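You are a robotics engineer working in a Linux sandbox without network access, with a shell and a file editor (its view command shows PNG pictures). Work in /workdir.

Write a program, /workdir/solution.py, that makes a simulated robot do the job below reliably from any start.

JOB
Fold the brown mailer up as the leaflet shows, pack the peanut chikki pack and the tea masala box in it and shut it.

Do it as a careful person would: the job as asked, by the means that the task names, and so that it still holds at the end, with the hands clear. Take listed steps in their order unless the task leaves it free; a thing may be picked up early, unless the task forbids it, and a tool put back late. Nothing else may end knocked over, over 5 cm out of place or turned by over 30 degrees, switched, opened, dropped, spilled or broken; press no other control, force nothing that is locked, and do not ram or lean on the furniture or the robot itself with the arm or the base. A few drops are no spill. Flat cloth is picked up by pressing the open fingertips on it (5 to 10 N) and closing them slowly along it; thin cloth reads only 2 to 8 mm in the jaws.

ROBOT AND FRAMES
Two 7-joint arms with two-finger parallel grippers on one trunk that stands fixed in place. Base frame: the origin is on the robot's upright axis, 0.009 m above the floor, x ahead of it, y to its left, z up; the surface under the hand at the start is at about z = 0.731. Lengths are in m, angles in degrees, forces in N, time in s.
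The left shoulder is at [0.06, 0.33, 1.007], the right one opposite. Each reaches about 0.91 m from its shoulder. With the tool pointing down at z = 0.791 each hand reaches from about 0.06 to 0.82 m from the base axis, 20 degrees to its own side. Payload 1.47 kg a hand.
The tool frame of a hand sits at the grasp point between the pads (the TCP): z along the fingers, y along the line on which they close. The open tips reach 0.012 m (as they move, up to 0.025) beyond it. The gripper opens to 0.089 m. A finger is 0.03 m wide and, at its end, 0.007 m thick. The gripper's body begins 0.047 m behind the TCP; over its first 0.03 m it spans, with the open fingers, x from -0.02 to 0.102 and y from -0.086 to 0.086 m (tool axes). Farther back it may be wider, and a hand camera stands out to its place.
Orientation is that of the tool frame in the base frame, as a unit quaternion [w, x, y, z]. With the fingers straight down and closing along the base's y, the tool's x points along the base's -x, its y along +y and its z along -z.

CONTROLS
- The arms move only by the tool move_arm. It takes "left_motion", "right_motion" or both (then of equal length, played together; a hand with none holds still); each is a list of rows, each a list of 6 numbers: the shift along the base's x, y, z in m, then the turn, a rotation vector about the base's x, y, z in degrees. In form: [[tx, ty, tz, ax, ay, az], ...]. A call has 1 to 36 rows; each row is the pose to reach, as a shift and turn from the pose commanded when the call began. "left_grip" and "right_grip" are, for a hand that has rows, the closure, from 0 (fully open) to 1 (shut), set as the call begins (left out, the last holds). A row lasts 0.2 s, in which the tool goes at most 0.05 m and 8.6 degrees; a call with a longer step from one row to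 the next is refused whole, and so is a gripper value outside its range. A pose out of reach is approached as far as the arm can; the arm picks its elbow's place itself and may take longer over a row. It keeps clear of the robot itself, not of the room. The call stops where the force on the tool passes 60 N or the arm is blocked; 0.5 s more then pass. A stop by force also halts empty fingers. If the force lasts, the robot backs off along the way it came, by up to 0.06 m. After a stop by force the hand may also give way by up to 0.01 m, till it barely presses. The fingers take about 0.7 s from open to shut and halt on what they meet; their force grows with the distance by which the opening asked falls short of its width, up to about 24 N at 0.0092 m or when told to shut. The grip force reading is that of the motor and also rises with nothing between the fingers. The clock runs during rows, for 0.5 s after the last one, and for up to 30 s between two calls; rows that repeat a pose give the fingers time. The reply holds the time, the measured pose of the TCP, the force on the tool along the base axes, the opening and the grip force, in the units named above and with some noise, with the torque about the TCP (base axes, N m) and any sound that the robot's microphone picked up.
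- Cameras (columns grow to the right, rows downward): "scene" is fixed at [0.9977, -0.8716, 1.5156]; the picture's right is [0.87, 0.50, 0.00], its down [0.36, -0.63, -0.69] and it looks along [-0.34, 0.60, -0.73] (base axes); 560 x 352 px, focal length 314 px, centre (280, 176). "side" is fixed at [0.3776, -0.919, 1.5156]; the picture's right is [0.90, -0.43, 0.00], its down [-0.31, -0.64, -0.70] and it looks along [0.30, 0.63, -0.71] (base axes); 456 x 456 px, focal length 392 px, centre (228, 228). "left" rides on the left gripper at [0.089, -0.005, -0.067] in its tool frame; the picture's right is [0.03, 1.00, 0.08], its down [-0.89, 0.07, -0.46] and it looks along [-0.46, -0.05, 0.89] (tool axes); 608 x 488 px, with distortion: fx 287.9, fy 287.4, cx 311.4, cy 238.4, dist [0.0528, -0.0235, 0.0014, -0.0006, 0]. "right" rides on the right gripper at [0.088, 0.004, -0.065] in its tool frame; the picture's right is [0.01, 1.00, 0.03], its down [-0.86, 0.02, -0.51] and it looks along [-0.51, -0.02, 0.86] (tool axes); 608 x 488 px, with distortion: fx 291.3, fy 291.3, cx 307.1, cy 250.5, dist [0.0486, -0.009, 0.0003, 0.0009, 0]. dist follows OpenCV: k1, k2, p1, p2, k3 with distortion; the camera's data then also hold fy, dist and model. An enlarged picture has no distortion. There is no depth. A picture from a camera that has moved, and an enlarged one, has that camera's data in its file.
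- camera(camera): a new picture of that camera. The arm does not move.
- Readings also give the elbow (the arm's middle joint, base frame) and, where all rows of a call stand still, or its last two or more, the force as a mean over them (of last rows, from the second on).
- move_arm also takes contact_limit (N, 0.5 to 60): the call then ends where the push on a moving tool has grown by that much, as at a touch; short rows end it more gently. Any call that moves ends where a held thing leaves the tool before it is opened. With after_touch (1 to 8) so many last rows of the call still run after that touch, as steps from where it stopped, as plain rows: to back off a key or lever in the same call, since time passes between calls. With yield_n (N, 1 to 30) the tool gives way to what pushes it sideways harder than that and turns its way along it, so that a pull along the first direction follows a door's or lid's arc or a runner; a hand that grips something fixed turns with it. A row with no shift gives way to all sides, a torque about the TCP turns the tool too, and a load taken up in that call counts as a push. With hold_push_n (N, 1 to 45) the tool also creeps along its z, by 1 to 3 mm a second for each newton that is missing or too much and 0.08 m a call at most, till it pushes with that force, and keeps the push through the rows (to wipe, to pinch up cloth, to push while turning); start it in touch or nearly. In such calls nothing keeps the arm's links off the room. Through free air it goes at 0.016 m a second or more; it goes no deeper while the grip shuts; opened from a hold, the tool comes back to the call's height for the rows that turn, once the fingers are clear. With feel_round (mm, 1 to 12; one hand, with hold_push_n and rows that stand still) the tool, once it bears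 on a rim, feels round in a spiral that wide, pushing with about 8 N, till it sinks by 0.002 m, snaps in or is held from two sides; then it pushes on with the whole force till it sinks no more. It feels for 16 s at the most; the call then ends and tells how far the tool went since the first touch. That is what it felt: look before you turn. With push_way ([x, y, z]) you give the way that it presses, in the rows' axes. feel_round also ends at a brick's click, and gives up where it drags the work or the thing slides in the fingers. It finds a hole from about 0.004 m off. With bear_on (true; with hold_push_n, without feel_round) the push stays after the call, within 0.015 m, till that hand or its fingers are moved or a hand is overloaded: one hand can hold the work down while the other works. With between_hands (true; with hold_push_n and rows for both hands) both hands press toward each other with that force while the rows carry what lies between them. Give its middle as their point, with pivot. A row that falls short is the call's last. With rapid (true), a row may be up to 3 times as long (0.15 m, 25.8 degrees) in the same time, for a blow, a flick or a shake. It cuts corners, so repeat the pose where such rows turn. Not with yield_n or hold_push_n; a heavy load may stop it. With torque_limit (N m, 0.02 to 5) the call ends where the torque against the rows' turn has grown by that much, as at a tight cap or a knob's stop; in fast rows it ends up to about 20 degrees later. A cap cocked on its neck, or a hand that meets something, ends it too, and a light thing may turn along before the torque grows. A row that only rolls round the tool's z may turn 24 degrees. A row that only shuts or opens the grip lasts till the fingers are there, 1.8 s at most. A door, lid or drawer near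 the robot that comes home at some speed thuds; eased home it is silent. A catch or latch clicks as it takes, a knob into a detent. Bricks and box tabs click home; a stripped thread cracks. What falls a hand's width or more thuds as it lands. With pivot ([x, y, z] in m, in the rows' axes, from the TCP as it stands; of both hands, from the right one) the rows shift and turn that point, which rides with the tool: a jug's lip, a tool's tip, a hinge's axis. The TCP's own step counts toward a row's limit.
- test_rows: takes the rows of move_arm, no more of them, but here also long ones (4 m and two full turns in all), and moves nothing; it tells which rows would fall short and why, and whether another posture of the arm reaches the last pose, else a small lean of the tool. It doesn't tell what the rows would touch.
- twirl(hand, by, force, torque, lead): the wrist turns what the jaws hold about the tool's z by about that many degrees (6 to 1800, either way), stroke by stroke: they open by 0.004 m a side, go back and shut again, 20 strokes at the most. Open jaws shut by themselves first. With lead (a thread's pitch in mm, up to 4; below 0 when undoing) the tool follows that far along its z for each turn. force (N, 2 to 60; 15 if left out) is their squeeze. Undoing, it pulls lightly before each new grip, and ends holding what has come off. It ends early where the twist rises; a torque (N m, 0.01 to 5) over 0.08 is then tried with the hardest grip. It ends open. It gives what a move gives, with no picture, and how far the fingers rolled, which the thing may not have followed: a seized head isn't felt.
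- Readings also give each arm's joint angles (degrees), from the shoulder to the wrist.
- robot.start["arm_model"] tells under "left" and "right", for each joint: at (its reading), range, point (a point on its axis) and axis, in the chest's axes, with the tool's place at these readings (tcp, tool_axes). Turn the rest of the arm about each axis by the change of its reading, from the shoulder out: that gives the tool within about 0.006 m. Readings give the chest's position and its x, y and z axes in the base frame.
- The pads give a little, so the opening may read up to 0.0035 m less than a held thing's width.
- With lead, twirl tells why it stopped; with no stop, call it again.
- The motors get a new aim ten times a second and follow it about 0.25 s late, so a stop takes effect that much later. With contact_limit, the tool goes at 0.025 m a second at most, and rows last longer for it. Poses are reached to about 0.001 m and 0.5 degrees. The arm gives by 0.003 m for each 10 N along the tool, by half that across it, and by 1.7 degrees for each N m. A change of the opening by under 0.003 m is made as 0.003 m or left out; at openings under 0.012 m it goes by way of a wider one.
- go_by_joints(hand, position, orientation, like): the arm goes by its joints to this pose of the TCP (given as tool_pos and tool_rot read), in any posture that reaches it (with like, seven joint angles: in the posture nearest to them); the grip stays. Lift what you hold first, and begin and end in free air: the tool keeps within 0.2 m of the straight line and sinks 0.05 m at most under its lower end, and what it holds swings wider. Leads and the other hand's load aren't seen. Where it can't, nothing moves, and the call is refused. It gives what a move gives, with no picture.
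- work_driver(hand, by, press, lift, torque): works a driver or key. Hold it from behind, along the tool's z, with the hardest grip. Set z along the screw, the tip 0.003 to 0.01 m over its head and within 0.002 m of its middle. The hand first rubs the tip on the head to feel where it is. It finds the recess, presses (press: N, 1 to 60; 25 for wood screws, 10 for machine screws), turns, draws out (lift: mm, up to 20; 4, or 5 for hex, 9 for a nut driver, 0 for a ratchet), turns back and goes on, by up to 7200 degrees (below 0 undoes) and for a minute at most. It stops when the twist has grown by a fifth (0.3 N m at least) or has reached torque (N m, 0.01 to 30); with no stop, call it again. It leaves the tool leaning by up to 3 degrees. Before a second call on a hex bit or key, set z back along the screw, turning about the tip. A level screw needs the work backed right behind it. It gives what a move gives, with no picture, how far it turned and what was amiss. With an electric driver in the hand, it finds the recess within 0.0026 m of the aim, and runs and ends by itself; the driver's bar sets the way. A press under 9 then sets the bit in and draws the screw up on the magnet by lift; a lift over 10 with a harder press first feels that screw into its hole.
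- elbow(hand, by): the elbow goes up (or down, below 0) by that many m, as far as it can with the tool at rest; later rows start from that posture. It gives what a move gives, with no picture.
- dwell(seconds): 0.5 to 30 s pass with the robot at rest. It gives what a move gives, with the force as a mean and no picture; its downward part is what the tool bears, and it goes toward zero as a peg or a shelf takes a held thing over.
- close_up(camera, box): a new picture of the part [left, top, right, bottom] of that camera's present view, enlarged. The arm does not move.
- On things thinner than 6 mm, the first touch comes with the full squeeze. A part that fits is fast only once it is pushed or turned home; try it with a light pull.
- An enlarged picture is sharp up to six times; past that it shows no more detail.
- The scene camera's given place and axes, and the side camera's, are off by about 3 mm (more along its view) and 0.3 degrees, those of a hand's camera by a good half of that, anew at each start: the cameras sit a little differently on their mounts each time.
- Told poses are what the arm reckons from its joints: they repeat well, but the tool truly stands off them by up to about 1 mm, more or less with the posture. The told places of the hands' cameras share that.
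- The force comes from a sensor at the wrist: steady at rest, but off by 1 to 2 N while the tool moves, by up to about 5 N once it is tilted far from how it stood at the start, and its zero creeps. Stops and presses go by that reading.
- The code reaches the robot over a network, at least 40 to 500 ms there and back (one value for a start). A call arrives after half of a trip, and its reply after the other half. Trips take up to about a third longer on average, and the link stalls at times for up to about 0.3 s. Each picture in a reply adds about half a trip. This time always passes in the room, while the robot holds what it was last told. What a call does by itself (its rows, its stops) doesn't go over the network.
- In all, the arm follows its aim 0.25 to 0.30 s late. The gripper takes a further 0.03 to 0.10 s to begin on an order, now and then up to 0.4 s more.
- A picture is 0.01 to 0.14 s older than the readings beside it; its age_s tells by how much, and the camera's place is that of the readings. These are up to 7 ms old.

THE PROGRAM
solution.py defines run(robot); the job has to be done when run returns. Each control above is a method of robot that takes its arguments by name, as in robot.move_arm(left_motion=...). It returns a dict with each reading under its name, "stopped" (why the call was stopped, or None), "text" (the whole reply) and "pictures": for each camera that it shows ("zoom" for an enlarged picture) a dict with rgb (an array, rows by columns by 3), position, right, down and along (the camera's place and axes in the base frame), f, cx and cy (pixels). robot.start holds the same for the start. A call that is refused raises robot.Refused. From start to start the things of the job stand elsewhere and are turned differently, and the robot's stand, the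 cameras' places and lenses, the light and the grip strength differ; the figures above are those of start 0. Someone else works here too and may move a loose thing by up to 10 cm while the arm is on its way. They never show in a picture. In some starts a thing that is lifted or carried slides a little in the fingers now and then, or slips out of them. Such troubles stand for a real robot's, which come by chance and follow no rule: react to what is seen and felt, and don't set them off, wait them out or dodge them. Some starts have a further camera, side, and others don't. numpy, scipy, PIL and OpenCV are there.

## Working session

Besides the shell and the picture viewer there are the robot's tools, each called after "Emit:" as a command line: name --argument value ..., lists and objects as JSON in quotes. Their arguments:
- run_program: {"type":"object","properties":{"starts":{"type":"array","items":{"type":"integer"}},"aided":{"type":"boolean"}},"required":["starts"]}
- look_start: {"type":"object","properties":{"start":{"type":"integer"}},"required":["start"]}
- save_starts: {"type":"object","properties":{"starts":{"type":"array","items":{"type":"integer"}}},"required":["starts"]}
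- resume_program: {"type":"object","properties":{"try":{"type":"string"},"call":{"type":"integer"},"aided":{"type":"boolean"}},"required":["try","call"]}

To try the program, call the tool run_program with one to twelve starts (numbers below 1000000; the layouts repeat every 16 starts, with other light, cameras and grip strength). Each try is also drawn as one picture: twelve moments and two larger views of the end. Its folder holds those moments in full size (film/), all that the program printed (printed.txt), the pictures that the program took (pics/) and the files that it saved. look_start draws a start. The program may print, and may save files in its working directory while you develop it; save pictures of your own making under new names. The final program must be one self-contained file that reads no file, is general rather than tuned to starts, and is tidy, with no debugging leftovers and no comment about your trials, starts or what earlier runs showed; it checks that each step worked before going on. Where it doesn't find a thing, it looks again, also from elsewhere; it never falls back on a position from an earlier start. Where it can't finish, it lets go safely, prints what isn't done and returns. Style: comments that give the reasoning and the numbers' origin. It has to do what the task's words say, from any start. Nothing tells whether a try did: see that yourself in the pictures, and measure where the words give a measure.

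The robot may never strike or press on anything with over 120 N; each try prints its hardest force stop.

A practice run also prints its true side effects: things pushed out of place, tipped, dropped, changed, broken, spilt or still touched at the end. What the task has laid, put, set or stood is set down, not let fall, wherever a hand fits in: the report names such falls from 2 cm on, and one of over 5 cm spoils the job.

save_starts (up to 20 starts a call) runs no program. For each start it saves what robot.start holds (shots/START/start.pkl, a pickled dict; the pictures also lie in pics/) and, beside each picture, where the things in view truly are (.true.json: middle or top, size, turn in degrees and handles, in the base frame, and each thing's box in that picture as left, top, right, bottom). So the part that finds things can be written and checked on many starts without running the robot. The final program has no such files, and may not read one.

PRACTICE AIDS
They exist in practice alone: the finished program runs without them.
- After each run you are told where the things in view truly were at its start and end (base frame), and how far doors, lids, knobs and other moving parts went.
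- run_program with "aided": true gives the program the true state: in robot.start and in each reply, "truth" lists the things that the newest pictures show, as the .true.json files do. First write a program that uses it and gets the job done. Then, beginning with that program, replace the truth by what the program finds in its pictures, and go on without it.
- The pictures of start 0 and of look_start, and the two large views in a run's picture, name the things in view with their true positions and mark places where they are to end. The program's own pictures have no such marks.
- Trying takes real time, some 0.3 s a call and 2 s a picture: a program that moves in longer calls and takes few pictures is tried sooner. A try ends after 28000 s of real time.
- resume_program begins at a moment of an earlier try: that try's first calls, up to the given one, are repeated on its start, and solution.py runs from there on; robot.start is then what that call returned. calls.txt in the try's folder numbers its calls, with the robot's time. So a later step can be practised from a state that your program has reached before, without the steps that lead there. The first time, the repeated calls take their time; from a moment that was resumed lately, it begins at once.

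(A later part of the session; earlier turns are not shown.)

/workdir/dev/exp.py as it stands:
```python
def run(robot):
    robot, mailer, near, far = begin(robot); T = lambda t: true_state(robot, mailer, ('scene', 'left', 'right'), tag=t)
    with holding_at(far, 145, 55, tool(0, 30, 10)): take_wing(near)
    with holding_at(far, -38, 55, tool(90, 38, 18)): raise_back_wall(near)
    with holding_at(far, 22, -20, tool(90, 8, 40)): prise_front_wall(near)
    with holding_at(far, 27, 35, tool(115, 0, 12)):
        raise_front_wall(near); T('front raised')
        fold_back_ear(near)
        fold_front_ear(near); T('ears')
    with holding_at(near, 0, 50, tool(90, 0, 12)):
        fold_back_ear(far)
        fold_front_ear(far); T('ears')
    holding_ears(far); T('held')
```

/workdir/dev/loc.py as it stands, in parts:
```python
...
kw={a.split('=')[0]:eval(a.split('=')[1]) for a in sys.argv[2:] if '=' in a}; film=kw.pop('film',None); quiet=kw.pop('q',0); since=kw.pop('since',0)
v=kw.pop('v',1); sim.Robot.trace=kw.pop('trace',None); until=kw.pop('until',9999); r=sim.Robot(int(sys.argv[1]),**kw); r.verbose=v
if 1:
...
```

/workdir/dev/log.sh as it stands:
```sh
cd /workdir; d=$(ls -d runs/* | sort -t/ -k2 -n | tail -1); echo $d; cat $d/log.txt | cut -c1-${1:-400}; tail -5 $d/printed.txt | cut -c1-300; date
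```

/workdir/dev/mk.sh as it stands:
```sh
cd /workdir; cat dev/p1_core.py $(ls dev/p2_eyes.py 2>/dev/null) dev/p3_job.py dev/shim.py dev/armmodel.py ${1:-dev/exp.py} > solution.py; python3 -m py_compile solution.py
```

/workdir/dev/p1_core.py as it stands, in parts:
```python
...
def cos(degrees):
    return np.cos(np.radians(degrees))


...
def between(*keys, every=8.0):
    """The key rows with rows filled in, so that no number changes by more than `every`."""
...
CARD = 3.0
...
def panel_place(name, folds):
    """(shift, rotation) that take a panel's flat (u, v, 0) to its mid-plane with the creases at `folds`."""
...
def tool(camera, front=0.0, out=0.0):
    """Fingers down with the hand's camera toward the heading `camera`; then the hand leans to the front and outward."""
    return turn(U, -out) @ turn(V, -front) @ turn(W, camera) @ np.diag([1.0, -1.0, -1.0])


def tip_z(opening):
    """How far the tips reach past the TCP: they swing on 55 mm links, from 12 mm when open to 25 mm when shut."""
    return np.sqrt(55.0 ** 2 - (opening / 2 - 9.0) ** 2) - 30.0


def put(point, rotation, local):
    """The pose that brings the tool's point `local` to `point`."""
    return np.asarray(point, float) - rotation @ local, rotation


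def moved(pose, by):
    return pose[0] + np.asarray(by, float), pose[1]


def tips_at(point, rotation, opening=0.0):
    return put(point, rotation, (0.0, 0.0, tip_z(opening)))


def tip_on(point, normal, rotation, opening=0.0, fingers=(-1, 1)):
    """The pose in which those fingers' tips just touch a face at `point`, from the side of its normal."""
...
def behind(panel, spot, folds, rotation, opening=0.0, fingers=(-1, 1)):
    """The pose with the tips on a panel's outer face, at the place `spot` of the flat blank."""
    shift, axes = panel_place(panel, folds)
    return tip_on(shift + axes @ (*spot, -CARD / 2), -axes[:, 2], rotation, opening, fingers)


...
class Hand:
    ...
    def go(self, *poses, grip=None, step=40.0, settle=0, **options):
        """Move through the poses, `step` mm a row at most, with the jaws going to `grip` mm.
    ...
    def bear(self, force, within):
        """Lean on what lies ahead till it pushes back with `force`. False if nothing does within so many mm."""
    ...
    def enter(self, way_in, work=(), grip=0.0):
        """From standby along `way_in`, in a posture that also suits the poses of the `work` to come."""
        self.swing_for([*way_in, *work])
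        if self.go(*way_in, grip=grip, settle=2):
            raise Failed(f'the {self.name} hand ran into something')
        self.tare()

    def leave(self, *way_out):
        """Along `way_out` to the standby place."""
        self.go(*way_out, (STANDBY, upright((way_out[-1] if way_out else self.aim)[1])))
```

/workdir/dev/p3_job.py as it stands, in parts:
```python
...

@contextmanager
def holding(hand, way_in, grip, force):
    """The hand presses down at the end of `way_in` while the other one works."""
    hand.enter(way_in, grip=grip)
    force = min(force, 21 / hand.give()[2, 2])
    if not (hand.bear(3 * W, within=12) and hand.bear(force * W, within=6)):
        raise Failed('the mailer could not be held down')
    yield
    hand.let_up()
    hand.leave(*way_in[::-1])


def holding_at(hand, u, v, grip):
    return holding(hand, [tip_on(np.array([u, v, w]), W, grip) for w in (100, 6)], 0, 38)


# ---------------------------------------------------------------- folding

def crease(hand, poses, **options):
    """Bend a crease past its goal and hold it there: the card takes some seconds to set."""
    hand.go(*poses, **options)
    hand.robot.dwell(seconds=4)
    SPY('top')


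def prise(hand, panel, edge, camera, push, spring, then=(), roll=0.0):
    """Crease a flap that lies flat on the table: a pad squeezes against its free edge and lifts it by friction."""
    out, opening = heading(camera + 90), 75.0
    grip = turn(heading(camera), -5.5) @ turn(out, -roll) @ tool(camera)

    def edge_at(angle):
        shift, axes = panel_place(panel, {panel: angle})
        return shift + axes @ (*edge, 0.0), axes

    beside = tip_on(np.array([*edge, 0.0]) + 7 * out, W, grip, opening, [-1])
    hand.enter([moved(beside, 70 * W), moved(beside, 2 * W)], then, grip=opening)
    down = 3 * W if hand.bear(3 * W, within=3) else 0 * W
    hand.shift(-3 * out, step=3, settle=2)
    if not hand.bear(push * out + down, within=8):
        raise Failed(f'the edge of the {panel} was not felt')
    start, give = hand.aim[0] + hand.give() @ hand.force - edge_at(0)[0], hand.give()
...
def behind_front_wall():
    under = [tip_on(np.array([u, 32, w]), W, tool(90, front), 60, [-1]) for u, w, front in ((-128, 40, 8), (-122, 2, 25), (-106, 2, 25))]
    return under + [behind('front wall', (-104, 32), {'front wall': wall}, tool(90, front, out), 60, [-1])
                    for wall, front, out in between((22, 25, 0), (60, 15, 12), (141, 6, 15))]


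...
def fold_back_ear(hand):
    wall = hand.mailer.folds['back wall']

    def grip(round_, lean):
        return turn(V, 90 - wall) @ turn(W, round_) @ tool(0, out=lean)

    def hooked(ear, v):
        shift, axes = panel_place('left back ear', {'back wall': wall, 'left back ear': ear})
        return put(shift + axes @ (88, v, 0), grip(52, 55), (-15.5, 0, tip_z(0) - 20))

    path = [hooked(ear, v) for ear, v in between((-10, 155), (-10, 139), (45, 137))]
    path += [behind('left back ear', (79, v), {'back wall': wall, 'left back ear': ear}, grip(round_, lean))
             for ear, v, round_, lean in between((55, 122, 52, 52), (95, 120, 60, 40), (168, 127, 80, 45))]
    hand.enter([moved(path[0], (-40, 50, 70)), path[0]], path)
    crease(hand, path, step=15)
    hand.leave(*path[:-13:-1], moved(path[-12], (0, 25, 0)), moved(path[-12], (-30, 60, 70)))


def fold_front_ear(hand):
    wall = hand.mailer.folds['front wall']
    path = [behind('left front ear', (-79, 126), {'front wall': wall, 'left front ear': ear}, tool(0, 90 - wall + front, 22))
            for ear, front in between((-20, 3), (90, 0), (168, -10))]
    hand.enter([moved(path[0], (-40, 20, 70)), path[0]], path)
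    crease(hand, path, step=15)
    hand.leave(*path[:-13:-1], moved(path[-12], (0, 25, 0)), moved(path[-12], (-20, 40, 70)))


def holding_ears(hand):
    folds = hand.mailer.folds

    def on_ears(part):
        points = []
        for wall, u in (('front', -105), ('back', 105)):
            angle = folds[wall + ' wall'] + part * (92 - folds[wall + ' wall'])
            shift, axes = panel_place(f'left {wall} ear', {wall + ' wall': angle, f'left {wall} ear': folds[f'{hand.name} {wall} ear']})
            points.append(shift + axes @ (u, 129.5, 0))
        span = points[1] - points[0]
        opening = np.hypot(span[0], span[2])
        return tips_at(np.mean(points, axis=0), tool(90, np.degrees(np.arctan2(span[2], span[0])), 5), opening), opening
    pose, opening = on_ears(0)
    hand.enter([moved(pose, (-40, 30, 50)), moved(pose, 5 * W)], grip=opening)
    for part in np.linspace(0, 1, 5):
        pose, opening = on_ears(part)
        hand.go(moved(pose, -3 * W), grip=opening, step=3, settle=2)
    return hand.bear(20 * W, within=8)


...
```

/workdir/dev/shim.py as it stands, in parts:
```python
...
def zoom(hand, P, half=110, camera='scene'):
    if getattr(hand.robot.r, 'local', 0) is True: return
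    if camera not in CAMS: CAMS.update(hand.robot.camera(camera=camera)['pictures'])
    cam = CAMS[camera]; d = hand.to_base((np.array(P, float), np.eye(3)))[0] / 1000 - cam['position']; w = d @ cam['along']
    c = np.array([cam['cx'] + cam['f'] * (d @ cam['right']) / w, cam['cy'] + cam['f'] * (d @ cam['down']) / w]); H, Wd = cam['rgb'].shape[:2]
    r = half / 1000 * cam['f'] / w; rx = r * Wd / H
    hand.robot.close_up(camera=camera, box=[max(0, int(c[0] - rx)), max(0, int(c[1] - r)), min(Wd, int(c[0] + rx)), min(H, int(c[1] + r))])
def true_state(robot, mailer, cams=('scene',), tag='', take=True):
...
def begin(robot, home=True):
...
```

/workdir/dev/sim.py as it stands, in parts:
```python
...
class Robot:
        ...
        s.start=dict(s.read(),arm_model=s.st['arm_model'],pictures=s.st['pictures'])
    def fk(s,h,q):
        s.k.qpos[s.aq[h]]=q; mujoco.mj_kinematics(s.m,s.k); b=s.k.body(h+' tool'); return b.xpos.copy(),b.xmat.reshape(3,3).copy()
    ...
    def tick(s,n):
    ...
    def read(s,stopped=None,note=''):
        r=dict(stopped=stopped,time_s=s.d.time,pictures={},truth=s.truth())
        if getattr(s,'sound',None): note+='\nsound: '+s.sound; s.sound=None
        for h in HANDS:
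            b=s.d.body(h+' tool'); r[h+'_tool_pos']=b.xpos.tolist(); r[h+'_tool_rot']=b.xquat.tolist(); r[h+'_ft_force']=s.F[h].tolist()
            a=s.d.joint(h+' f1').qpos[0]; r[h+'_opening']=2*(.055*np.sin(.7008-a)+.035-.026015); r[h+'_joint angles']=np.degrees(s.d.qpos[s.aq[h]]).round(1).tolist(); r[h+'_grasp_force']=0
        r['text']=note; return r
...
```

```bash
cd /workdir; python3 - <<'E'
s=open('dev/p3_job.py').read()
s=s.replace("(141, 6, 15)","(135, 6, 15)").replace("(168, 127, 80, 45)","(160, 127, 80, 45)").replace("(168, -10)","(163, -10)").replace("axes @ (88, v, 0)","axes @ (96, v, 0)")
a=s.index('def holding_ears')
s=s[:a]+'''@contextmanager
def holding_ears(hand):
    folds = hand.mailer.folds

    def on_ears(part):
        points = []
        for wall, spot in (('front', (-103, 133, 0)), ('back', (106, 127.5, 0))):
            angle = folds[wall + ' wall'] + part * (88 - folds[wall + ' wall'])
            shift, axes = panel_place(f'left {wall} ear', {wall + ' wall': angle, f'left {wall} ear': folds[f'{hand.name} {wall} ear']})
            points.append(shift + axes @ spot)
        span = points[1] - points[0]
        opening = np.hypot(span[0], span[2]) - 7
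        return tips_at(np.mean(points, axis=0), tool(90, np.degrees(np.arctan2(span[2], span[0])), 5), opening), opening
    pose, opening = on_ears(0)
    hand.enter([moved(pose, (-40, 0, 90)), moved(pose, 5 * W)], grip=opening)
    for part in np.linspace(0, 1, 5):
        pose, opening = on_ears(part)
        hand.go(moved(pose, -3 * W), grip=opening, step=3, settle=2)
    hand.bear(12 * W, within=8)
    yield
    hand.leave(moved(pose, (-5, 0, 20)), moved(pose, (-40, 0, 90)))


def behind_side_wall(keys, opening, finger):
    return [behind('left inner wall', (0, 163.3 + along), {'left outer wall': outer, 'left wall top': fold / 2, 'left inner wall': fold / 2},
                   tool(0, front, out), opening, [finger]) for outer, fold, along, front, out in between(*keys)]


def raise_outer_wall(hand):
    under = [tip_on(np.array([0, v, w]), W, tool(0, 0, 45), 60, [-1]) for v, w in ((240, 17), (230, 2), (212, 2))]
    lift = behind_side_wall([(5, 38, 46, 10, 45), (25, 40, 40, 25, 45), (88, 40, 40, 25, 45), (88, 100, 40, 25, 35)], 60, -1)
    prise(hand, 'left wall top', (0, 223.5), 0, 6, 1.7, under + lift)
    SPY('prised')
    hand.go(moved(hand.aim, (0, 35, 0)), *under, grip=60, step=15)
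    SPY('under')
    crease(hand, lift, step=18)
    back = behind_side_wall([(88, 100, 40, 25, 35), (35, 35, 40, 25, 45)], 60, -1)
    hand.leave(*back, moved(back[-1], (0, 60, 50)))


def lock_inner_wall(hand):
    push = behind_side_wall([(28, 30, 36, 25, 50), (85, 85, 36, 30, 47)], 55, 1)
    hand.enter([moved(push[0], (0, 60, 40)), push[0]], push, grip=55)
    hand.go(*push, settle=2)
    SPY('over')
    for fold in (100, 115, 130, 145, 160, 170, 180):
        folds = {'left outer wall': 90, 'left wall top': max(fold / 2, min(90, fold - 40)), 'left inner wall': min(fold / 2, max(fold - 90, 40))}
        shift, axes = panel_place('left inner wall', folds)
        inner = shift + axes @ (0, 163.3 + 36, -CARD / 2)
        out = (180 - fold) / 2
        opening = (94.5 - inner[1]) / cos(out)
        hand.go(put(inner, tool(0, 30, out), (0, opening / 2, tip_z(opening))), grip=opening, step=3, settle=2)
        SPY('roll %d' % fold)
    hand.go(hand.aim, grip=0, settle=3)
    SPY('shut')
    hand.go(hand.aim, grip=35)
    hand.leave(moved(hand.aim, (-20, 0, 70)))
'''
open('dev/p3_job.py','w').write(s)
s=open('dev/exp.py').read()
s=s.replace("    holding_ears(far); T('held')\n","""        raise_outer_wall(far); T('outer')
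    with holding_at(far, 0, 50, tool(90, 0, 12)): raise_outer_wall(near); T('outer')
    with holding_ears(far): T('held'); lock_inner_wall(near)
    T('locked')
    with holding_at(near, -4, 50, tool(90, 4, 12)): lock_inner_wall(far)
    T('locked')
""")
open('dev/exp.py','w').write(s)
E
sh dev/mk.sh; python3 dev/loc.py 2 since=103 2>&1 | cut -c1-190 | tail -n +9 | sed 's/ *|.*//'
```

```text
  TRUTH top #61 bw=65 fw=128 llw=23
  TRUTH front raised #65 bw=65 fw=74 llw=23
  TRUTH top #70 bw=62 fw=72 lbe=157 llw=22
  TRUTH top #76 bw=61 fw=63 lbe=93 lfe=153 llw=22
  TRUTH ears #80 bw=62 fw=63 lbe=93 lfe=91 llw=22
  TRUTH top #93 bw=60 fw=64 lbe=92 lfe=90 llw=22 rbe=158
  TRUTH top #99 bw=61 fw=60 lbe=91 lfe=89 llw=22 rbe=93 rfe=158
  TRUTH ears #103 bw=62 fw=60 lbe=91 lfe=89 llw=22 rbe=93 rfe=94
#108  prise r [ -0.8 190.3  20.6] F [-0.   1.3  2.2] o75  R.finger-table:4
#111  prise<raise_outer_wall r [ -1.1 158.3  75.5] F [1.  5.4 5.2] o76  R.finger-table:2 R.pad-riw:8 R.finger-riw:6
  TRUTH prised #112 bw=62 fw=61 lbe=91 lfe=89 llw=22 rbe=93 rfe=93 riw=13 rwt=43
#113  raise_outer_wall<run r [ -0.  203.4  42.2] F [0. 0. 0.] o60  R.finger-riw:13
  TRUTH under #114 bw=62 fw=61 lbe=91 lfe=88 llw=22 rbe=93 rfe=93 rwt=17
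#115  crease<raise_outer_wall r [ -8.5  33.2 107.2] F [-1.2  0.8  2.9] o60  R.pad-riw:2 R.finger-riw:4
  TRUTH top #117 bw=62 fw=62 lbe=90 lfe=88 llw=22 rbe=95 rfe=95 riw=35 row=90 rwt=59
#118  leave<raise_outer_wall r [-130.  260.  230.] F [0. 0. 0.] o60  R.finger-riw:3 R.pad-riw:2
  TRUTH outer #121 bw=63 fw=62 lbe=90 lfe=88 llw=22 rbe=94 rfe=94 riw=14 row=48 rwt=28
#125  enter<holding r [ 0.5 55.2 33.8] F [-0.3  0.8  2.3] o0  R.stalk-riw:2
#131 swing_for enter<prise l [-130.  260.  230.] F [0. 0. 0.] o-0  R.stalk-riw:2
#132  enter<prise l [ -0.  191.8  23.1] F [0. 0. 0.] o75  R.stalk-riw:2
#136  prise l [ -1.1 189.7  20.5] F [0.1 1.5 2.5] o75  L.finger-table:5 R.stalk-riw:2
#139  prise<raise_outer_wall l [ -1.2 158.1  75.6] F [-0.1  5.   4. ] o76  L.finger-table:3 L.pad-liw:8 R.stalk-riw:2 L.finger-liw:7
  TRUTH prised #140 bw=63 fw=64 lbe=90 lfe=87 liw=13 llw=22 lwt=43 rbe=93 rfe=93 riw=27 row=28 rwt=45
#141  raise_outer_wall<run l [ -0.  203.4  42.2] F [0. 0. 0.] o60  L.finger-liw:15 R.stalk-riw:2
  TRUTH under #142 bw=63 fw=64 lbe=90 lfe=87 llw=22 lwt=17 rbe=93 rfe=93 riw=27 row=28 rwt=45
#143  crease<raise_outer_wall l [ -8.3  33.9 107.1] F [-0.4  1.   2.9] o60  R.stalk-riw:2 L.pad-liw:2 L.finger-liw:3
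  TRUTH top #145 bw=63 fw=64 lbe=95 lfe=95 liw=36 llw=22 low=90 lwt=58 rbe=92 rfe=92 riw=27 row=28 rwt=45
#146  leave<raise_outer_wall l [-130.  260.  230.] F [0. 0. 0.] o60  L.finger-liw:3 R.stalk-riw:2 L.pad-liw:1
  TRUTH outer #149 bw=63 fw=64 lbe=93 lfe=90 liw=14 llw=22 low=48 lwt=27 rbe=92 rfe=92 riw=26 row=28 rwt=45
#151  leave<holding r [-129.9  259.9  230. ] F [ 0.3 -0.8 -2.3] o-0  R.stalk-riw:1 R.cam-riw:0
#154  holding_ears<__enter__ r [ 4.1 89.6 81.8] F [-0.4  0.6  3.6] o74  R.finger-rfe:1 R.finger-rbe:2
#155  holding_ears<__enter__ r [ 4.4 89.7 83.9] F [ 0.9 -0.   4. ] o60  R.finger-rfe:3 R.finger-rbe:6
#156  holding_ears<__enter__ r [ 4.2 89.8 84.2] F [ 1.1 -0.   4.7] o48  R.finger-rfe:4 R.finger-rbe:5
#157  holding_ears<__enter__ r [ 3.7 89.9 83. ] F [1.2 0.2 5.4] o35  R.finger-rfe:4 R.finger-rbe:4
#158  holding_ears<__enter__ r [ 0.9 89.3 79.6] F [-1.6  0.3  6. ] o24  R.finger-rbe:7 R.finger-rfe:3
  TRUTH held #162 bw=86 fw=74 lbe=93 lfe=90 liw=14 llw=22 low=47 lwt=26 rbe=94 rfe=92 riw=13 row=43 rwt=27
#165  lock_inner_wall<run l [-10.9  94.8  74.9] F [-0.1  0.2  0.1] o55  L.finger-liw:13
  TRUTH over #166 bw=66 fw=73 lbe=92 lfe=90 liw=13 llw=25 low=50 lwt=26 rbe=94 rfe=94 riw=13 row=42 rwt=27
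#167  lock_inner_wall<run l [-10.7  84.8  59.4] F [-0.1  0.2  0.1] o57  L.finger-liw:1
  TRUTH roll 100 #168 bw=66 fw=73 lbe=92 lfe=90 liw=13 llw=25 low=49 lwt=26 rbe=94 rfe=94 riw=13 row=42 rwt=27
#169  lock_inner_wall<run l [-11.3  84.1  55.8] F [0. 0. 0.] o50
  TRUTH roll 115 #170 bw=66 fw=73 lbe=92 lfe=89 liw=13 llw=25 low=48 lwt=26 rbe=93 rfe=94 riw=13 row=42 rwt=27
#171  lock_inner_wall<run l [-11.9  84.6  52.5] F [-0.1  0.1  0.2] o41  L.knuckle-liw:1
  TRUTH roll 130 #172 bw=66 fw=73 lbe=92 lfe=89 liw=14 llw=25 low=48 lwt=27 rbe=93 rfe=93 riw=13 row=42 rwt=27
#173  lock_inner_wall<run l [-12.3  85.7  51.4] F [-0.1  0.2  0.1] o32  L.knuckle-liw:1
  TRUTH roll 145 #174 bw=66 fw=73 lbe=92 lfe=89 liw=14 llw=25 low=49 lwt=28 rbe=93 rfe=93 riw=13 row=42 rwt=27
#175  lock_inner_wall<run l [-12.5  87.1  50.5] F [-0.1  0.2  0.1] o23  L.knuckle-liw:1
  TRUTH roll 160 #176 bw=66 fw=72 lbe=92 lfe=89 liw=14 llw=25 low=49 lwt=28 rbe=93 rfe=93 riw=13 row=42 rwt=27
#177  lock_inner_wall<run l [-12.5  88.3  50.2] F [-0.1  0.2  0.1] o17  L.knuckle-liw:1
  TRUTH roll 170 #178 bw=66 fw=72 lbe=92 lfe=89 liw=14 llw=25 low=49 lwt=27 rbe=93 rfe=93 riw=13 row=42 rwt=26
#179  lock_inner_wall<run l [-12.5  89.5  50.1] F [-0.1  0.2  0.1] o10  L.knuckle-liw:1
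  TRUTH roll 180 #180 bw=66 fw=72 lbe=92 lfe=89 liw=14 llw=25 low=49 lwt=27 rbe=93 rfe=93 riw=13 row=42 rwt=26
#181  lock_inner_wall<run l [-12.4  89.4  50. ] F [0. 0. 0.] o0
  TRUTH shut #182 bw=65 fw=72 lbe=92 lfe=89 liw=14 llw=25 low=48 lwt=27 rbe=93 rfe=93 riw=13 row=42 rwt=26
#183  lock_inner_wall<run l [-12.5  89.4  50. ] F [-0.1  0.1 -0. ] o35  L.knuckle-liw:0
#184  leave<lock_inner_wall l [-130.  260.  230.] F [0. 0. 0.] o35  L.knuckle-liw:0
  TRUTH locked #188 bw=65 fw=72 lbe=92 lfe=89 liw=14 llw=25 low=48 lwt=27 rbe=93 rfe=93 riw=13 row=42 rwt=26
#190  enter<holding l [-5.3 55.3 33.7] F [-1.1  0.8  2.2] o-0  L.stalk-liw:3
t 340.2200000008964
```

```bash
cd /workdir; python3 - <<'E'
s=open('dev/sim.py').read()
s=s.replace("    def fk(s,h,q):",'''    def preset(s,folds):
        "creases as if bent and at rest"
        for n,a in folds.items():
            i=[''.join(w[0] for w in x.split()) for x in s.names].index(n); s.d.qpos[s.qa[i]]=np.radians(a[0] if type(a)==tuple else a)
            s.mx[i]=np.radians(a[1] if type(a)==tuple else a/s.keep+20); s.mn[i]=s.keep*(s.mx[i]-.35)
        mujoco.mj_forward(s.m,s.d); s.tick(20)
    def fk(s,h,q):''')
open('dev/sim.py','w').write(s)
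s=open('dev/loc.py').read()
s=s.replace("r=sim.Robot(int(sys.argv[1]),**kw);","sim.Robot.opt=kw.pop('opt',{}); r=sim.Robot(int(sys.argv[1]),**kw);")
open('dev/loc.py','w').write(s)
E
cat > dev/exp3.py <<'E'
def run(robot):
    robot, mailer, near, far = begin(robot); T = lambda t: true_state(robot, mailer, tag=t)
    robot.preset(dict(bw=(62,129), fw=(62,129), lbe=90, lfe=88, rbe=92, rfe=92, llw=22, low=(48,90), lwt=(27,58), liw=(14,36))); T('')
    with holding_ears(far): T('held'); lock_inner_wall(near)
E
sh dev/mk.sh dev/exp3.py; python3 dev/loc.py 2 until=18 'film=(16,17,.45,180,5,1.0,(0,.07,.08))' 2>&1 | cut -c1-190 | tail -n 7 | sed 's/ *|.*//'
```

```text
#11  holding_ears<__enter__ r [ 1.8 89.7 80. ] F [-0.3  0.3  5.9] o24  R.finger-rfe:3 R.finger-rbe:5
  TRUTH held #13 bw=84 fw=75 lbe=90 lfe=88 liw=12 llw=22 low=47 lwt=26 rbe=94 rfe=93
#16  lock_inner_wall<run l [-10.9  94.8  74.9] F [-0.1  0.3  0.1] o55  L.finger-liw:8
  TRUTH over #17 bw=67 fw=74 lbe=90 lfe=88 liw=11 llw=26 low=51 lwt=26 rbe=101 rfe=101
#18  lock_inner_wall<run l [-10.7  84.8  59.4] F [-0.1  0.2  0.1] o57  L.finger-liw:1
  TRUTH roll 100 #19 bw=66 fw=74 lbe=90 lfe=88 liw=11 llw=25 low=49 lwt=26 rbe=101 rfe=100
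t 25.679999999996646
```

View /workdir/dev/a.png

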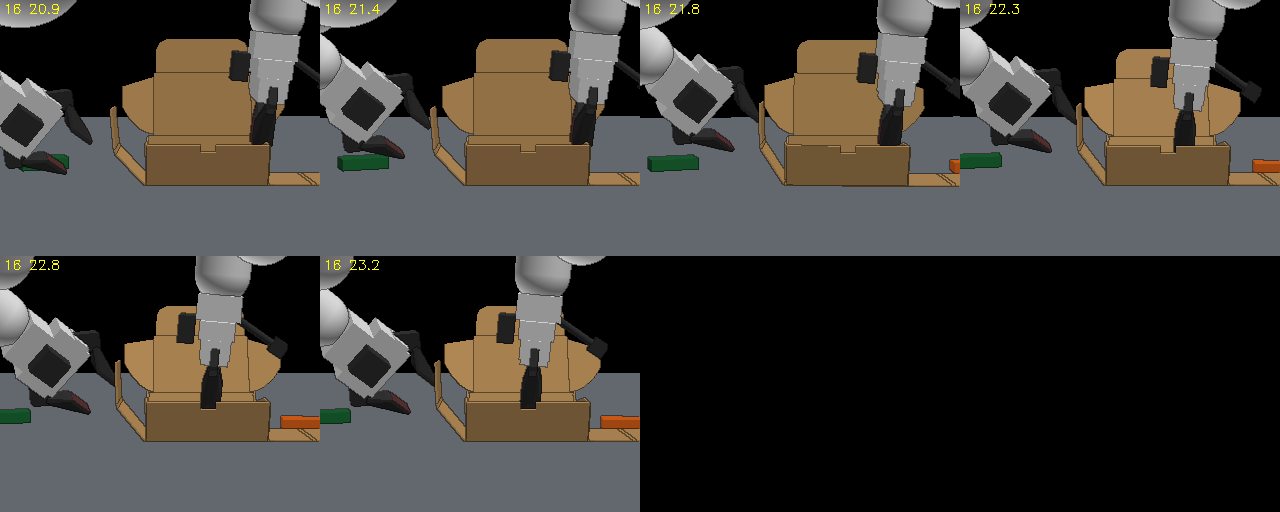

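```bash
cd /workdir; python3 dev/loc.py 2 until=13 v=2 'trace=(7,12,1)' 'film=(7,12,1.0,-90,2,.45,(0,-.09,.06))' 2>&1 | cut -c1-150 | sed 's/ *|.*//; s/lfe.*llw=2.//' | grep -v swing
```

```text
  7 0 [0. 0. 0.] fw=62 bw=62  rfe=92 rbe=92
  7 1 [0. 0. 0.] fw=62 bw=62  rfe=92 rbe=92
  7 2 [-0.4 -0.4  3.4] fw=62 bw=62  rfe=92 rbe=92
  7 3 [-0.4 -0.4  3.6] fw=63 bw=61  rfe=93 rbe=93
  7 4 [-0.4 -0.4  3.6] fw=63 bw=61  rfe=93 rbe=93
  8 0 [0.6 0.3 4. ] fw=68 bw=68  rfe=93 rbe=94
  8 1 [0.7 0.3 3.9] fw=68 bw=67  rfe=93 rbe=93
  8 2 [0.8 0.3 3.8] fw=68 bw=67  rfe=93 rbe=93
  9 0 [1.3 0.3 4.6] fw=72 bw=74  rfe=93 rbe=93
  9 1 [1.2 0.3 4.5] fw=72 bw=73  rfe=93 rbe=93
  9 2 [1.2 0.3 4.5] fw=72 bw=73  rfe=93 rbe=93
  10 0 [1.6 0.1 5.2] fw=77 bw=80  rfe=93 rbe=93
  10 1 [1.4 0.1 5.2] fw=77 bw=79  rfe=93 rbe=93
  10 2 [1.4 0.1 5.2] fw=77 bw=79  rfe=93 rbe=93
  11 0 [-1.7 -0.2  4.4] fw=75 bw=84  rfe=93 rbe=93
  11 1 [-0.1 -0.3  6. ] fw=75 bw=84  rfe=93 rbe=94
  11 2 [-0.2 -0.3  6.2] fw=75 bw=84  rfe=93 rbe=94
  11 3 [-0.3 -0.3  6.1] fw=75 bw=84  rfe=93 rbe=94
  12 0 [-0.  -0.1  8.4] fw=75 bw=84  rfe=93 rbe=94
  12 1 [ 0.2  0.1 11.1] fw=75 bw=84  rfe=93 rbe=94
  12 2 [ 0.  -0.1 11.4] fw=75 bw=84  rfe=93 rbe=94
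  12 3 [ 0.  -0.1 11.4] fw=75 bw=84  rfe=93 rbe=94
  TRUTH  #1
  TRUTH  #4 bw=62 fw=62 lbe=90  low=48 lwt=27 rbe=92 rfe=92
#6  enter<holding_ears r [ 3.1 90.  86.2] F [0. 0. 0.] o77
#7  holding_ears<__enter__ r [ 3.8 89.5 81. ] F [-0.3  0.3  3.6] o78  R.finger-rbe:2 R.finger-rfe:2
#8  holding_ears<__enter__ r [ 4.1 89.6 83.6] F [ 0.7 -0.3  3.9] o63  R.finger-rfe:3 R.finger-rbe:6
#9  holding_ears<__enter__ r [ 4.1 89.8 84.2] F [ 1.1 -0.3  4.5] o49  R.finger-rfe:4 R.finger-rbe:5
#10  holding_ears<__enter__ r [ 3.7 90.  83. ] F [ 1.4 -0.1  5.1] o36  R.finger-rfe:4 R.finger-rbe:3
#11  holding_ears<__enter__ r [ 1.8 89.7 80. ] F [-0.3  0.3  5.9] o24  R.finger-rfe:3 R.finger-rbe:5
#12  bear r [ 1.7 89.8 79.8] F [ 0.   0.1 11.4] o23  R.finger-rfe:5 R.finger-rbe:7
  TRUTH held #13 bw=84 fw=75 lbe=90  low=47 lwt=26 rbe=94 rfe=93
t 17.980000000000913
```

View /workdir/dev/a.png

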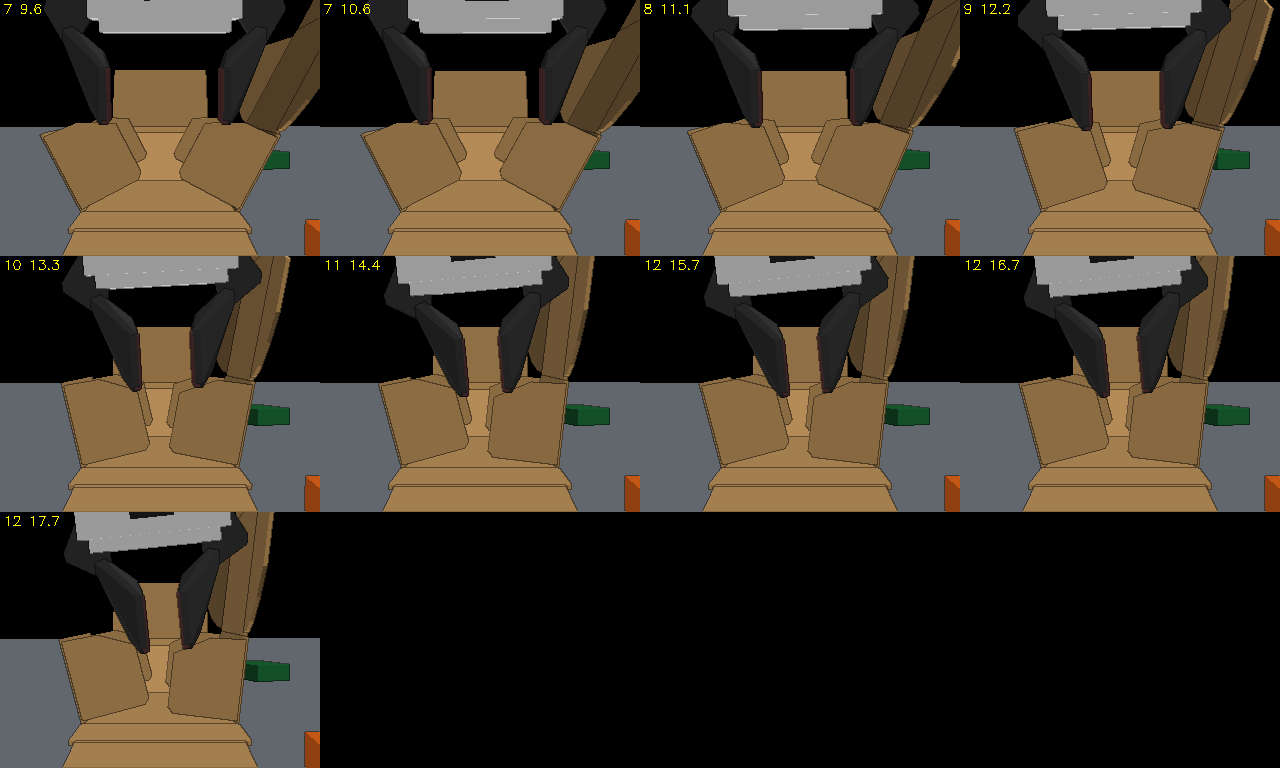

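```bash
cd /workdir; python3 - <<'E'
s=open('dev/p3_job.py').read()
s=s.replace("""    push = behind_side_wall([(28, 30, 36, 25, 50), (85, 85, 36, 30, 47)], 55, 1)
    hand.enter([moved(push[0], (0, 60, 40)), push[0]], push, grip=55)
    hand.go(*push, settle=2)""","""    push = [put((0, v, w), tool(0, 30, 45), (0, 30, tip_z(55))) for v, w in ((190, 92), (95, 86), (58, 78))]
    hand.enter(push[:1], push, grip=55)
    hand.go(*push, step=15, settle=2)""")
open('dev/p3_job.py','w').write(s)
s=open('dev/exp.py').read()
s=s[:s.index("        raise_outer_wall(far)")]+"""        raise_outer_wall(far); T('outer')
        lock_inner_wall(far); T('locked')
    zoom(far, (0, 60, 40))
"""
open('dev/exp.py','w').write(s)
E
sh dev/mk.sh; python3 dev/loc.py 2 since=119 2>&1 | cut -c1-190 | tail -n +15 | sed 's/ *|.*//'
```

```text
#122 swing_for enter<lock_inner_wall r [-130.  260.  230.] F [0. 0. 0.] o60 ['poor reach 6 [-51. -43.  65. 126.  39.  79.  16.]']
#124  lock_inner_wall<run r [-10.4  94.   71.3] F [-1.   2.   2.3] o55  R.finger-riw:2 R.pad-riw:5
  TRUTH over #125 bw=63 fw=62 lbe=90 lfe=88 llw=22 rbe=102 rfe=102 riw=27 row=94 rwt=52
#126  lock_inner_wall<run r [-9.9 86.5 61.7] F [0.8 3.  2.8] o57  R.pad-riw:5 R.pad-row:5
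  TRUTH roll 100 #127 bw=63 fw=62 lbe=90 lfe=88 llw=22 rbe=106 rfe=105 riw=36 row=95 rwt=62
#128  lock_inner_wall<run r [-10.2  85.6  59.8] F [-1.2  2.3  7.5] o51  R.pad-row:14 R.pad-riw:6
  TRUTH roll 115 #129 bw=63 fw=63 lbe=90 lfe=88 llw=22 rbe=102 rfe=102 riw=58 row=94 rwt=57
#130  lock_inner_wall<run r [-10.5  86.4  56.1] F [-0.8  2.7  6.8] o42  R.pad-row:14 R.pad-riw:6
  TRUTH roll 130 #131 bw=63 fw=63 lbe=90 lfe=88 llw=22 rbe=95 rfe=95 riw=77 row=90 rwt=57
#132  lock_inner_wall<run r [-10.9  87.2  54. ] F [-0.2  2.3  4.7] o33  R.pad-row:14 R.pad-riw:5
  TRUTH roll 145 #133 bw=63 fw=63 lbe=90 lfe=88 llw=22 rbe=91 rfe=91 riw=90 row=89 rwt=58
#134  lock_inner_wall<run r [-11.2  87.8  52.4] F [1.8 1.2 1.1] o25  R.pad-row:17 R.pad-riw:5
  TRUTH roll 160 #135 bw=63 fw=63 lbe=90 lfe=88 llw=22 rbe=89 rfe=89 riw=103 row=88 rwt=56
#136  lock_inner_wall<run r [-11.3  88.   51.8] F [ 2.4 -0.3  0.4] o19  R.pad-row:14 R.pad-riw:8
  TRUTH roll 170 #137 bw=63 fw=63 lbe=90 lfe=88 llw=22 rbe=89 rfe=89 riw=111 row=88 rwt=56
#138  lock_inner_wall<run r [-11.5  88.4  51.5] F [ 0.1 -1.3  1.8] o14  R.pad-row:15 R.pad-riw:11
  TRUTH roll 180 #139 bw=63 fw=63 lbe=90 lfe=88 llw=22 rbe=89 rfe=89 riw=118 row=89 rwt=55
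#140  lock_inner_wall<run r [-11.6  90.7  51.4] F [-0.6  3.1  2.2] o9  R.pad-row:25 R.pad-riw:19
  TRUTH shut #141 bw=63 fw=63 lbe=90 lfe=88 llw=22 rbe=89 rfe=89 riw=124 row=89 rwt=56
#142  lock_inner_wall<run r [-11.9  87.6  52.5] F [ 0.2 -1.8  3.7] o35  R.pad-row:7 R.pad-riw:15
#143  leave<lock_inner_wall r [-129.9  260.   230. ] F [0. 0. 0.] o35  R.pad-riw:5 R.pad-row:2 R.pad-rwt:1
  TRUTH locked #146 bw=63 fw=63 lbe=90 lfe=88 llw=22 rbe=86 rfe=86 riw=70 row=51 rwt=30
t 261.2200000005192
```

Emit:
run_program --starts '[2]' --aided true

```text
start 2: the program ran to its end; ended at 319 s after 147 calls; force stops 0; side effects: none; picture: runs/018_start2/film.png
truly, at the start (base frame, m): brown mailer middle [0.557, 0.119, 0.751], turned -94.0 degrees; peanut chikki pack middle [0.634, -0.141, 0.759], turned -95.0 degrees; brown mailer inside top [0.561, 0.119, 0.753], turned -94.0 degrees; tea masala box middle [0.699, 0.386, 0.76], turned -72.0 degrees; brown mailer right front ear middle [0.464, 0.012, 0.751], turned to -0.0 degrees (shut 90.0, open 0.0); brown mailer right inner wall middle [0.542, -0.074, 0.751], turned to 0.0 degrees (shut 90.0, open 0.0); brown mailer right wall top middle [0.545, -0.04, 0.751], turned to 0.0 degrees (shut 90.0, open 0.0); brown mailer right outer wall middle [0.547, -0.005, 0.751], turned to -0.0 degrees (shut 90.0, open 0.0); brown mailer front wall middle [0.472, 0.126, 0.751], turned to -0.0 degrees (shut 90.0, open 0.0); brown mailer right back ear middle [0.632, 0.0, 0.751], turned to 0.0 degrees (shut 90.0, open 0.0); brown mailer left front ear middle [0.481, 0.239, 0.751], turned to -0.0 degrees (shut 90.0, open 0.0); brown mailer left inner wall middle [0.571, 0.313, 0.751], turned to 0.0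 degrees (shut 90.0, open 0.0); brown mailer left wall top middle [0.568, 0.279, 0.751], turned to 0.0 degrees (shut 90.0, open 0.0); brown mailer left outer wall middle [0.566, 0.244, 0.751], turned to -0.0 degrees (shut 90.0, open 0.0); brown mailer back wall middle [0.642, 0.113, 0.751], turned to -0.0 degrees (shut 90.0, open 0.0); brown mailer right lid wing middle [0.718, 0.002, 0.751], turned to 0.0 degrees (shut 90.0, open 0.0)
truly, at the end (base frame, m): brown mailer middle [0.557, 0.115, 0.751], turned -96.0 degrees; peanut chikki pack middle [0.634, -0.141, 0.759], turned -95.0 degrees; brown mailer inside top [0.561, 0.114, 0.753], turned -96.0 degrees; tea masala box middle [0.699, 0.386, 0.76], turned -72.0 degrees; brown mailer right wall top middle [0.544, -0.001, 0.812], turned to 62.6 degrees (shut 90.0, open 0.0); brown mailer right inner wall middle [0.547, 0.028, 0.831], turned to 18.9 degrees (shut 90.0, open 0.0); brown mailer right front ear middle [0.498, 0.033, 0.789], turned to 94.8 degrees (shut 90.0, open 0.0); brown mailer left front ear middle [0.518, 0.209, 0.789], turned to 90.9 degrees (shut 90.0, open 0.0); brown mailer left inner wall middle [0.578, 0.307, 0.751], turned to -0.0 degrees (shut 90.0, open 0.0); brown mailer left wall top middle [0.575, 0.273, 0.751], turned to -0.0 degrees (shut 90.0, open 0.0); brown mailer right outer wall middle [0.545, 0.009, 0.78], turned to 66.8 degrees (shut 90.0, open 0.0); brown mailer left outer wall middle [0.571, 0.239, 0.751], turned to 0.0 degrees (shut 90.0, open 0.0); brown mailer right back ear middle [0.601, 0.021, 0.79], turned to 93.7 degrees (shut 90.0, open 0.0); brown mailer left back ear middle [0.621, 0.197, 0.79], turned to 90.9 degrees (shut 90.0, open 0.0); brown mailer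 left lid wing middle [0.687, 0.204, 0.847], turned to 25.8 degrees (shut 90.0, open 0.0); brown mailer right lid wing middle [0.671, -0.004, 0.841], turned to 0.8 degrees (shut 90.0, open 0.0)
truly, parts that move: brown mailer right front ear turns from 90 (shut) to 0 (open) degrees: -0 at the start, -0 to 163.6 on the way, 94.8 at the end; brown mailer right inner wall turns from 90 (shut) to 0 (open) degrees: 0 at the start, 0 to 37.1 on the way, 18.9 at the end; brown mailer right wall top turns from 90 (shut) to 0 (open) degrees: 0 at the start, 0 to 107.6 on the way, 62.6 at the end; brown mailer right outer wall turns from 90 (shut) to 0 (open) degrees: -0 at the start, -0 to 114.9 on the way, 66.8 at the end; brown mailer front wall turns from 90 (shut) to 0 (open) degrees: -0 at the start, -0 to 129.9 on the way, 59.5 at the end; brown mailer right back ear turns from 90 (shut) to 0 (open) degrees: 0 at the start, 0 to 159.6 on the way, 93.7 at the end; brown mailer left front ear turns from 90 (shut) to 0 (open) degrees: -0 at the start, -0 to 157 on the way, 90.9 at the end; brown mailer left inner wall turns from 90 (shut) to 0 (open) degrees: 0 at the start, 0 to 0 on the way, -0 at the end
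```

```bash
cd /workdir; sh dev/log.sh 200 | grep -v let_up
```

```text
runs/018_start2
  TRUTH  #2  | [556.6 119.1 749.5] -4.3
#3 swing_for begin<run l [-129.6  259.8  229.6] F [0.2 0.1 0.2] o89  
#4 swing_for begin<run r [-130.6  259.7  229.9] F [ 0.3 -0.2  0.1] o89  
#13  prise l [183.7 101.7  24.1] F [-0.1  1.4  2.1] o75  
#16  prise<take_wing l [183.6  76.2  68.1] F [0.  3.9 3.4] o76  
#17  take_wing<run l [175.8 107.6  42.5] F [-0.1  0.4 -0.4] o60  
#18  take_wing<run l [176.2 115.6  36.4] F [-0.1  1.8 -0.2] o3  
#27  raise_back_wall<run l [154.4 115.5  80.6] F [2.  0.6 0.2] o3  
#28  raise_back_wall<run l [250.   54.6  67.2] F [-0.4  0.8  0. ] o80  
#29  crease<raise_back_wall l [-101.4   52.1  141.2] F [1.6 0.1 5.8] o80  
  TRUTH top #31 bw=131 llw=26 l=7 | [558.7 118.1 749.5] -4.9
#45  prise l [-83.   32.1  20.4] F [-0.   0.3  0.1] o75  
#49  prise<prise_front_wall l [-50.5  32.5  72.1] F [-6.4  0.2  3.2] o76  
#50  prise_front_wall<run l [-100.8   32.3   35.7] F [-0.1 -0.2  0.1] o60  
#58  crease<raise_front_wall l [ 7.9 37.5 64.2] F [-3.8 -1.4  0.2] o61  
  TRUTH top #60 bw=66 fw=130 llw=26 | [559.2 117.9 749.5] -5.9
  TRUTH front raised #64 bw=66 fw=75 | [559.4 118.1 749.5] -6.0
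#67  crease<fold_back_ear l [37.7 60.5 55.5] F [-0.7 -0.2  0.7] o0  
  TRUTH top #69 bw=61 fw=75 lbe=157 llw=26 | [559.1 117.9 749.5] -5.9
#73  crease<fold_front_ear l [-37.8  68.8  55.2] F [0.4 0.1 1. ] o0  
  TRUTH top #75 bw=61 fw=65 lbe=91 lfe=156 | [559.1 117.9 749.5] -5.9
  TRUTH ears #79 bw=61 fw=65 lbe=91 lfe=91 | [559.2 117.9 749.5] -6.0
#89  crease<fold_back_ear r [41.9 60.7 56.7] F [ 0.4 -0.2  0.6] o0  
  TRUTH top #91 bw=60 fw=65 lbe=91 lfe=91 rbe=160 | [558.6 117.3 749.5] -6.0
#93 swing_for enter<fold_front_ear r [-129.8  259.9  230. ] F [ 0.4 -0.   0.2] o0 ['poor reach 9 [-50. -43.  64. 127.  39.  78.   9.]'] 
#95  crease<fold_front_ear r [-47.1  68.4  56.8] F [ 1.   0.4 -0.1] o0  
  TRUTH top #97 bw=60 fw=65 lbe=91 lfe=91 llw=26 rbe=94 rfe=163 | [558.6 117.2 749.5] -6.0
  TRUTH ears #101 bw=60 fw=64 lbe=91 lfe=91 llw=26 rbe=94 rfe=95 | [558.7 117.2 749.5] -6.0
#106  prise r [ -0.9 190.3  21.2] F [-0.3  1.6  3.4] o76  
#110  prise<raise_outer_wall r [ -1.9 157.7  75.8] F [1.2 3.8 2.4] o76  
  TRUTH prised #111 bw=60 fw=64 lbe=91 lfe=91 rbe=94 rfe=95 riw=34 rwt=25 | [558.6 117.4 749.5] -6.0
#112  raise_outer_wall<run r [ -0.5 203.5  41.6] F [-0.2  0.1 -0.1] o60  
  TRUTH under #113 bw=60 fw=64 lbe=91 lfe=91 llw=26 rbe=94 rfe=95 riw=13 rwt=7 | [558.6 117.4 749.5] -6.0
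#114  crease<raise_outer_wall r [ -8.8  33.5 106.5] F [ 1.5 -0.3  2.4] o60  
  TRUTH top #116 bw=60 fw=64 lbe=91 lfe=91 rbe=108 rfe=110 riw=37 row=98 rwt=46 | [558.6 117.5 749.5] -5.9
  TRUTH outer #120 bw=60 fw=64 lbe=91 lfe=91 llw=26 rbe=94 rfe=95 row=54 | [558.8 117.4 749.5] -6.0
#121 swing_for enter<lock_inner_wall r [-130.6  259.9  229.5] F [ 0.1  0.1 -0.4] o60 ['poor reach 7 [-50. -44.  65. 127.  40.  79.  16.]'] 
#123  lock_inner_wall<run r [-11.3  93.6  70.1] F [0.6 2.1 1.1] o55  
  TRUTH over #124 bw=59 fw=63 lbe=91 lfe=91 rbe=128 rfe=135 riw=25 row=105 rwt=39 | [558.8 117.5 749.5] -6.0
#125  lock_inner_wall<run r [-11.   84.8  60.9] F [0.  2.  2.6] o58  
  TRUTH roll 100 #126 bw=58 fw=61 lbe=91 lfe=91 rbe=142 rfe=148 riw=31 row=110 rwt=51 | [558.8 117.5 749.5] -6.0
#127  lock_inner_wall<run r [-11.6  82.7  58.1] F [-0.  -0.2  4.5] o50  
  TRUTH roll 115 #128 bw=55 fw=58 lbe=91 lfe=91 rbe=146 rfe=149 riw=34 row=112 rwt=71 | [558.8 117.5 749.5] -6.0
#129  lock_inner_wall<run r [-12.1  78.7  58.5] F [ 1.9 -4.9  7.3] o42  
  TRUTH roll 130 #130 bw=51 fw=55 lbe=91 lfe=91 rbe=149 rfe=153 riw=32 row=114 rwt=83 | [558.8 117.4 749.5] -6.0
#131  lock_inner_wall<run r [-12.8  74.1  62.2] F [  3.2 -11.8  12.6] o36  
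  TRUTH roll 145 #132 bw=48 fw=54 lbe=91 lfe=91 rbe=150 rfe=155 riw=27 row=115 rwt=90 | [558.8 117.2 749.5] -6.0
#133  lock_inner_wall<run r [-12.9  70.4  64.8] F [  4.5 -18.2  15.7] o32  
  TRUTH roll 160 #134 bw=47 fw=52 lbe=91 lfe=91 rbe=150 rfe=155 riw=19 row=115 rwt=98 | [558.7 117.1 749.5] -6.1
#135  lock_inner_wall<run r [-13.3  69.1  66.6] F [  2.7 -19.5  18.1] o30  
  TRUTH roll 170 #136 bw=46 fw=52 lbe=91 lfe=91 rbe=150 rfe=155 riw=16 row=114 rwt=101 | [558.4 115.9 749.5] -6.1
#137  lock_inner_wall<run r [-14.   68.9  68. ] F [  1.4 -20.6  19.5] o28  
  TRUTH roll 180 #138 bw=45 fw=52 lbe=91 lfe=91 rbe=151 rfe=157 riw=12 row=115 rwt=106 | [557.7 113.2 749.5] -6.1
#139  lock_inner_wall<run r [-14.   69.1  68. ] F [  1.1 -20.3  20. ] o28  
  TRUTH shut #140 bw=44 fw=51 lbe=91 lfe=91 rbe=151 rfe=157 riw=10 row=114 rwt=107 | [557.7 113.1 749.5] -6.1
#141  lock_inner_wall<run r [-13.5  74.8  67. ] F [ -1.8 -12.8  21.1] o38  
  TRUTH locked #145 bw=50 fw=59 lbe=91 lfe=91 llw=26 rbe=94 rfe=95 riw=19 | [557.4 113.  749.5] -6.4
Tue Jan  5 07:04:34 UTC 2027
```

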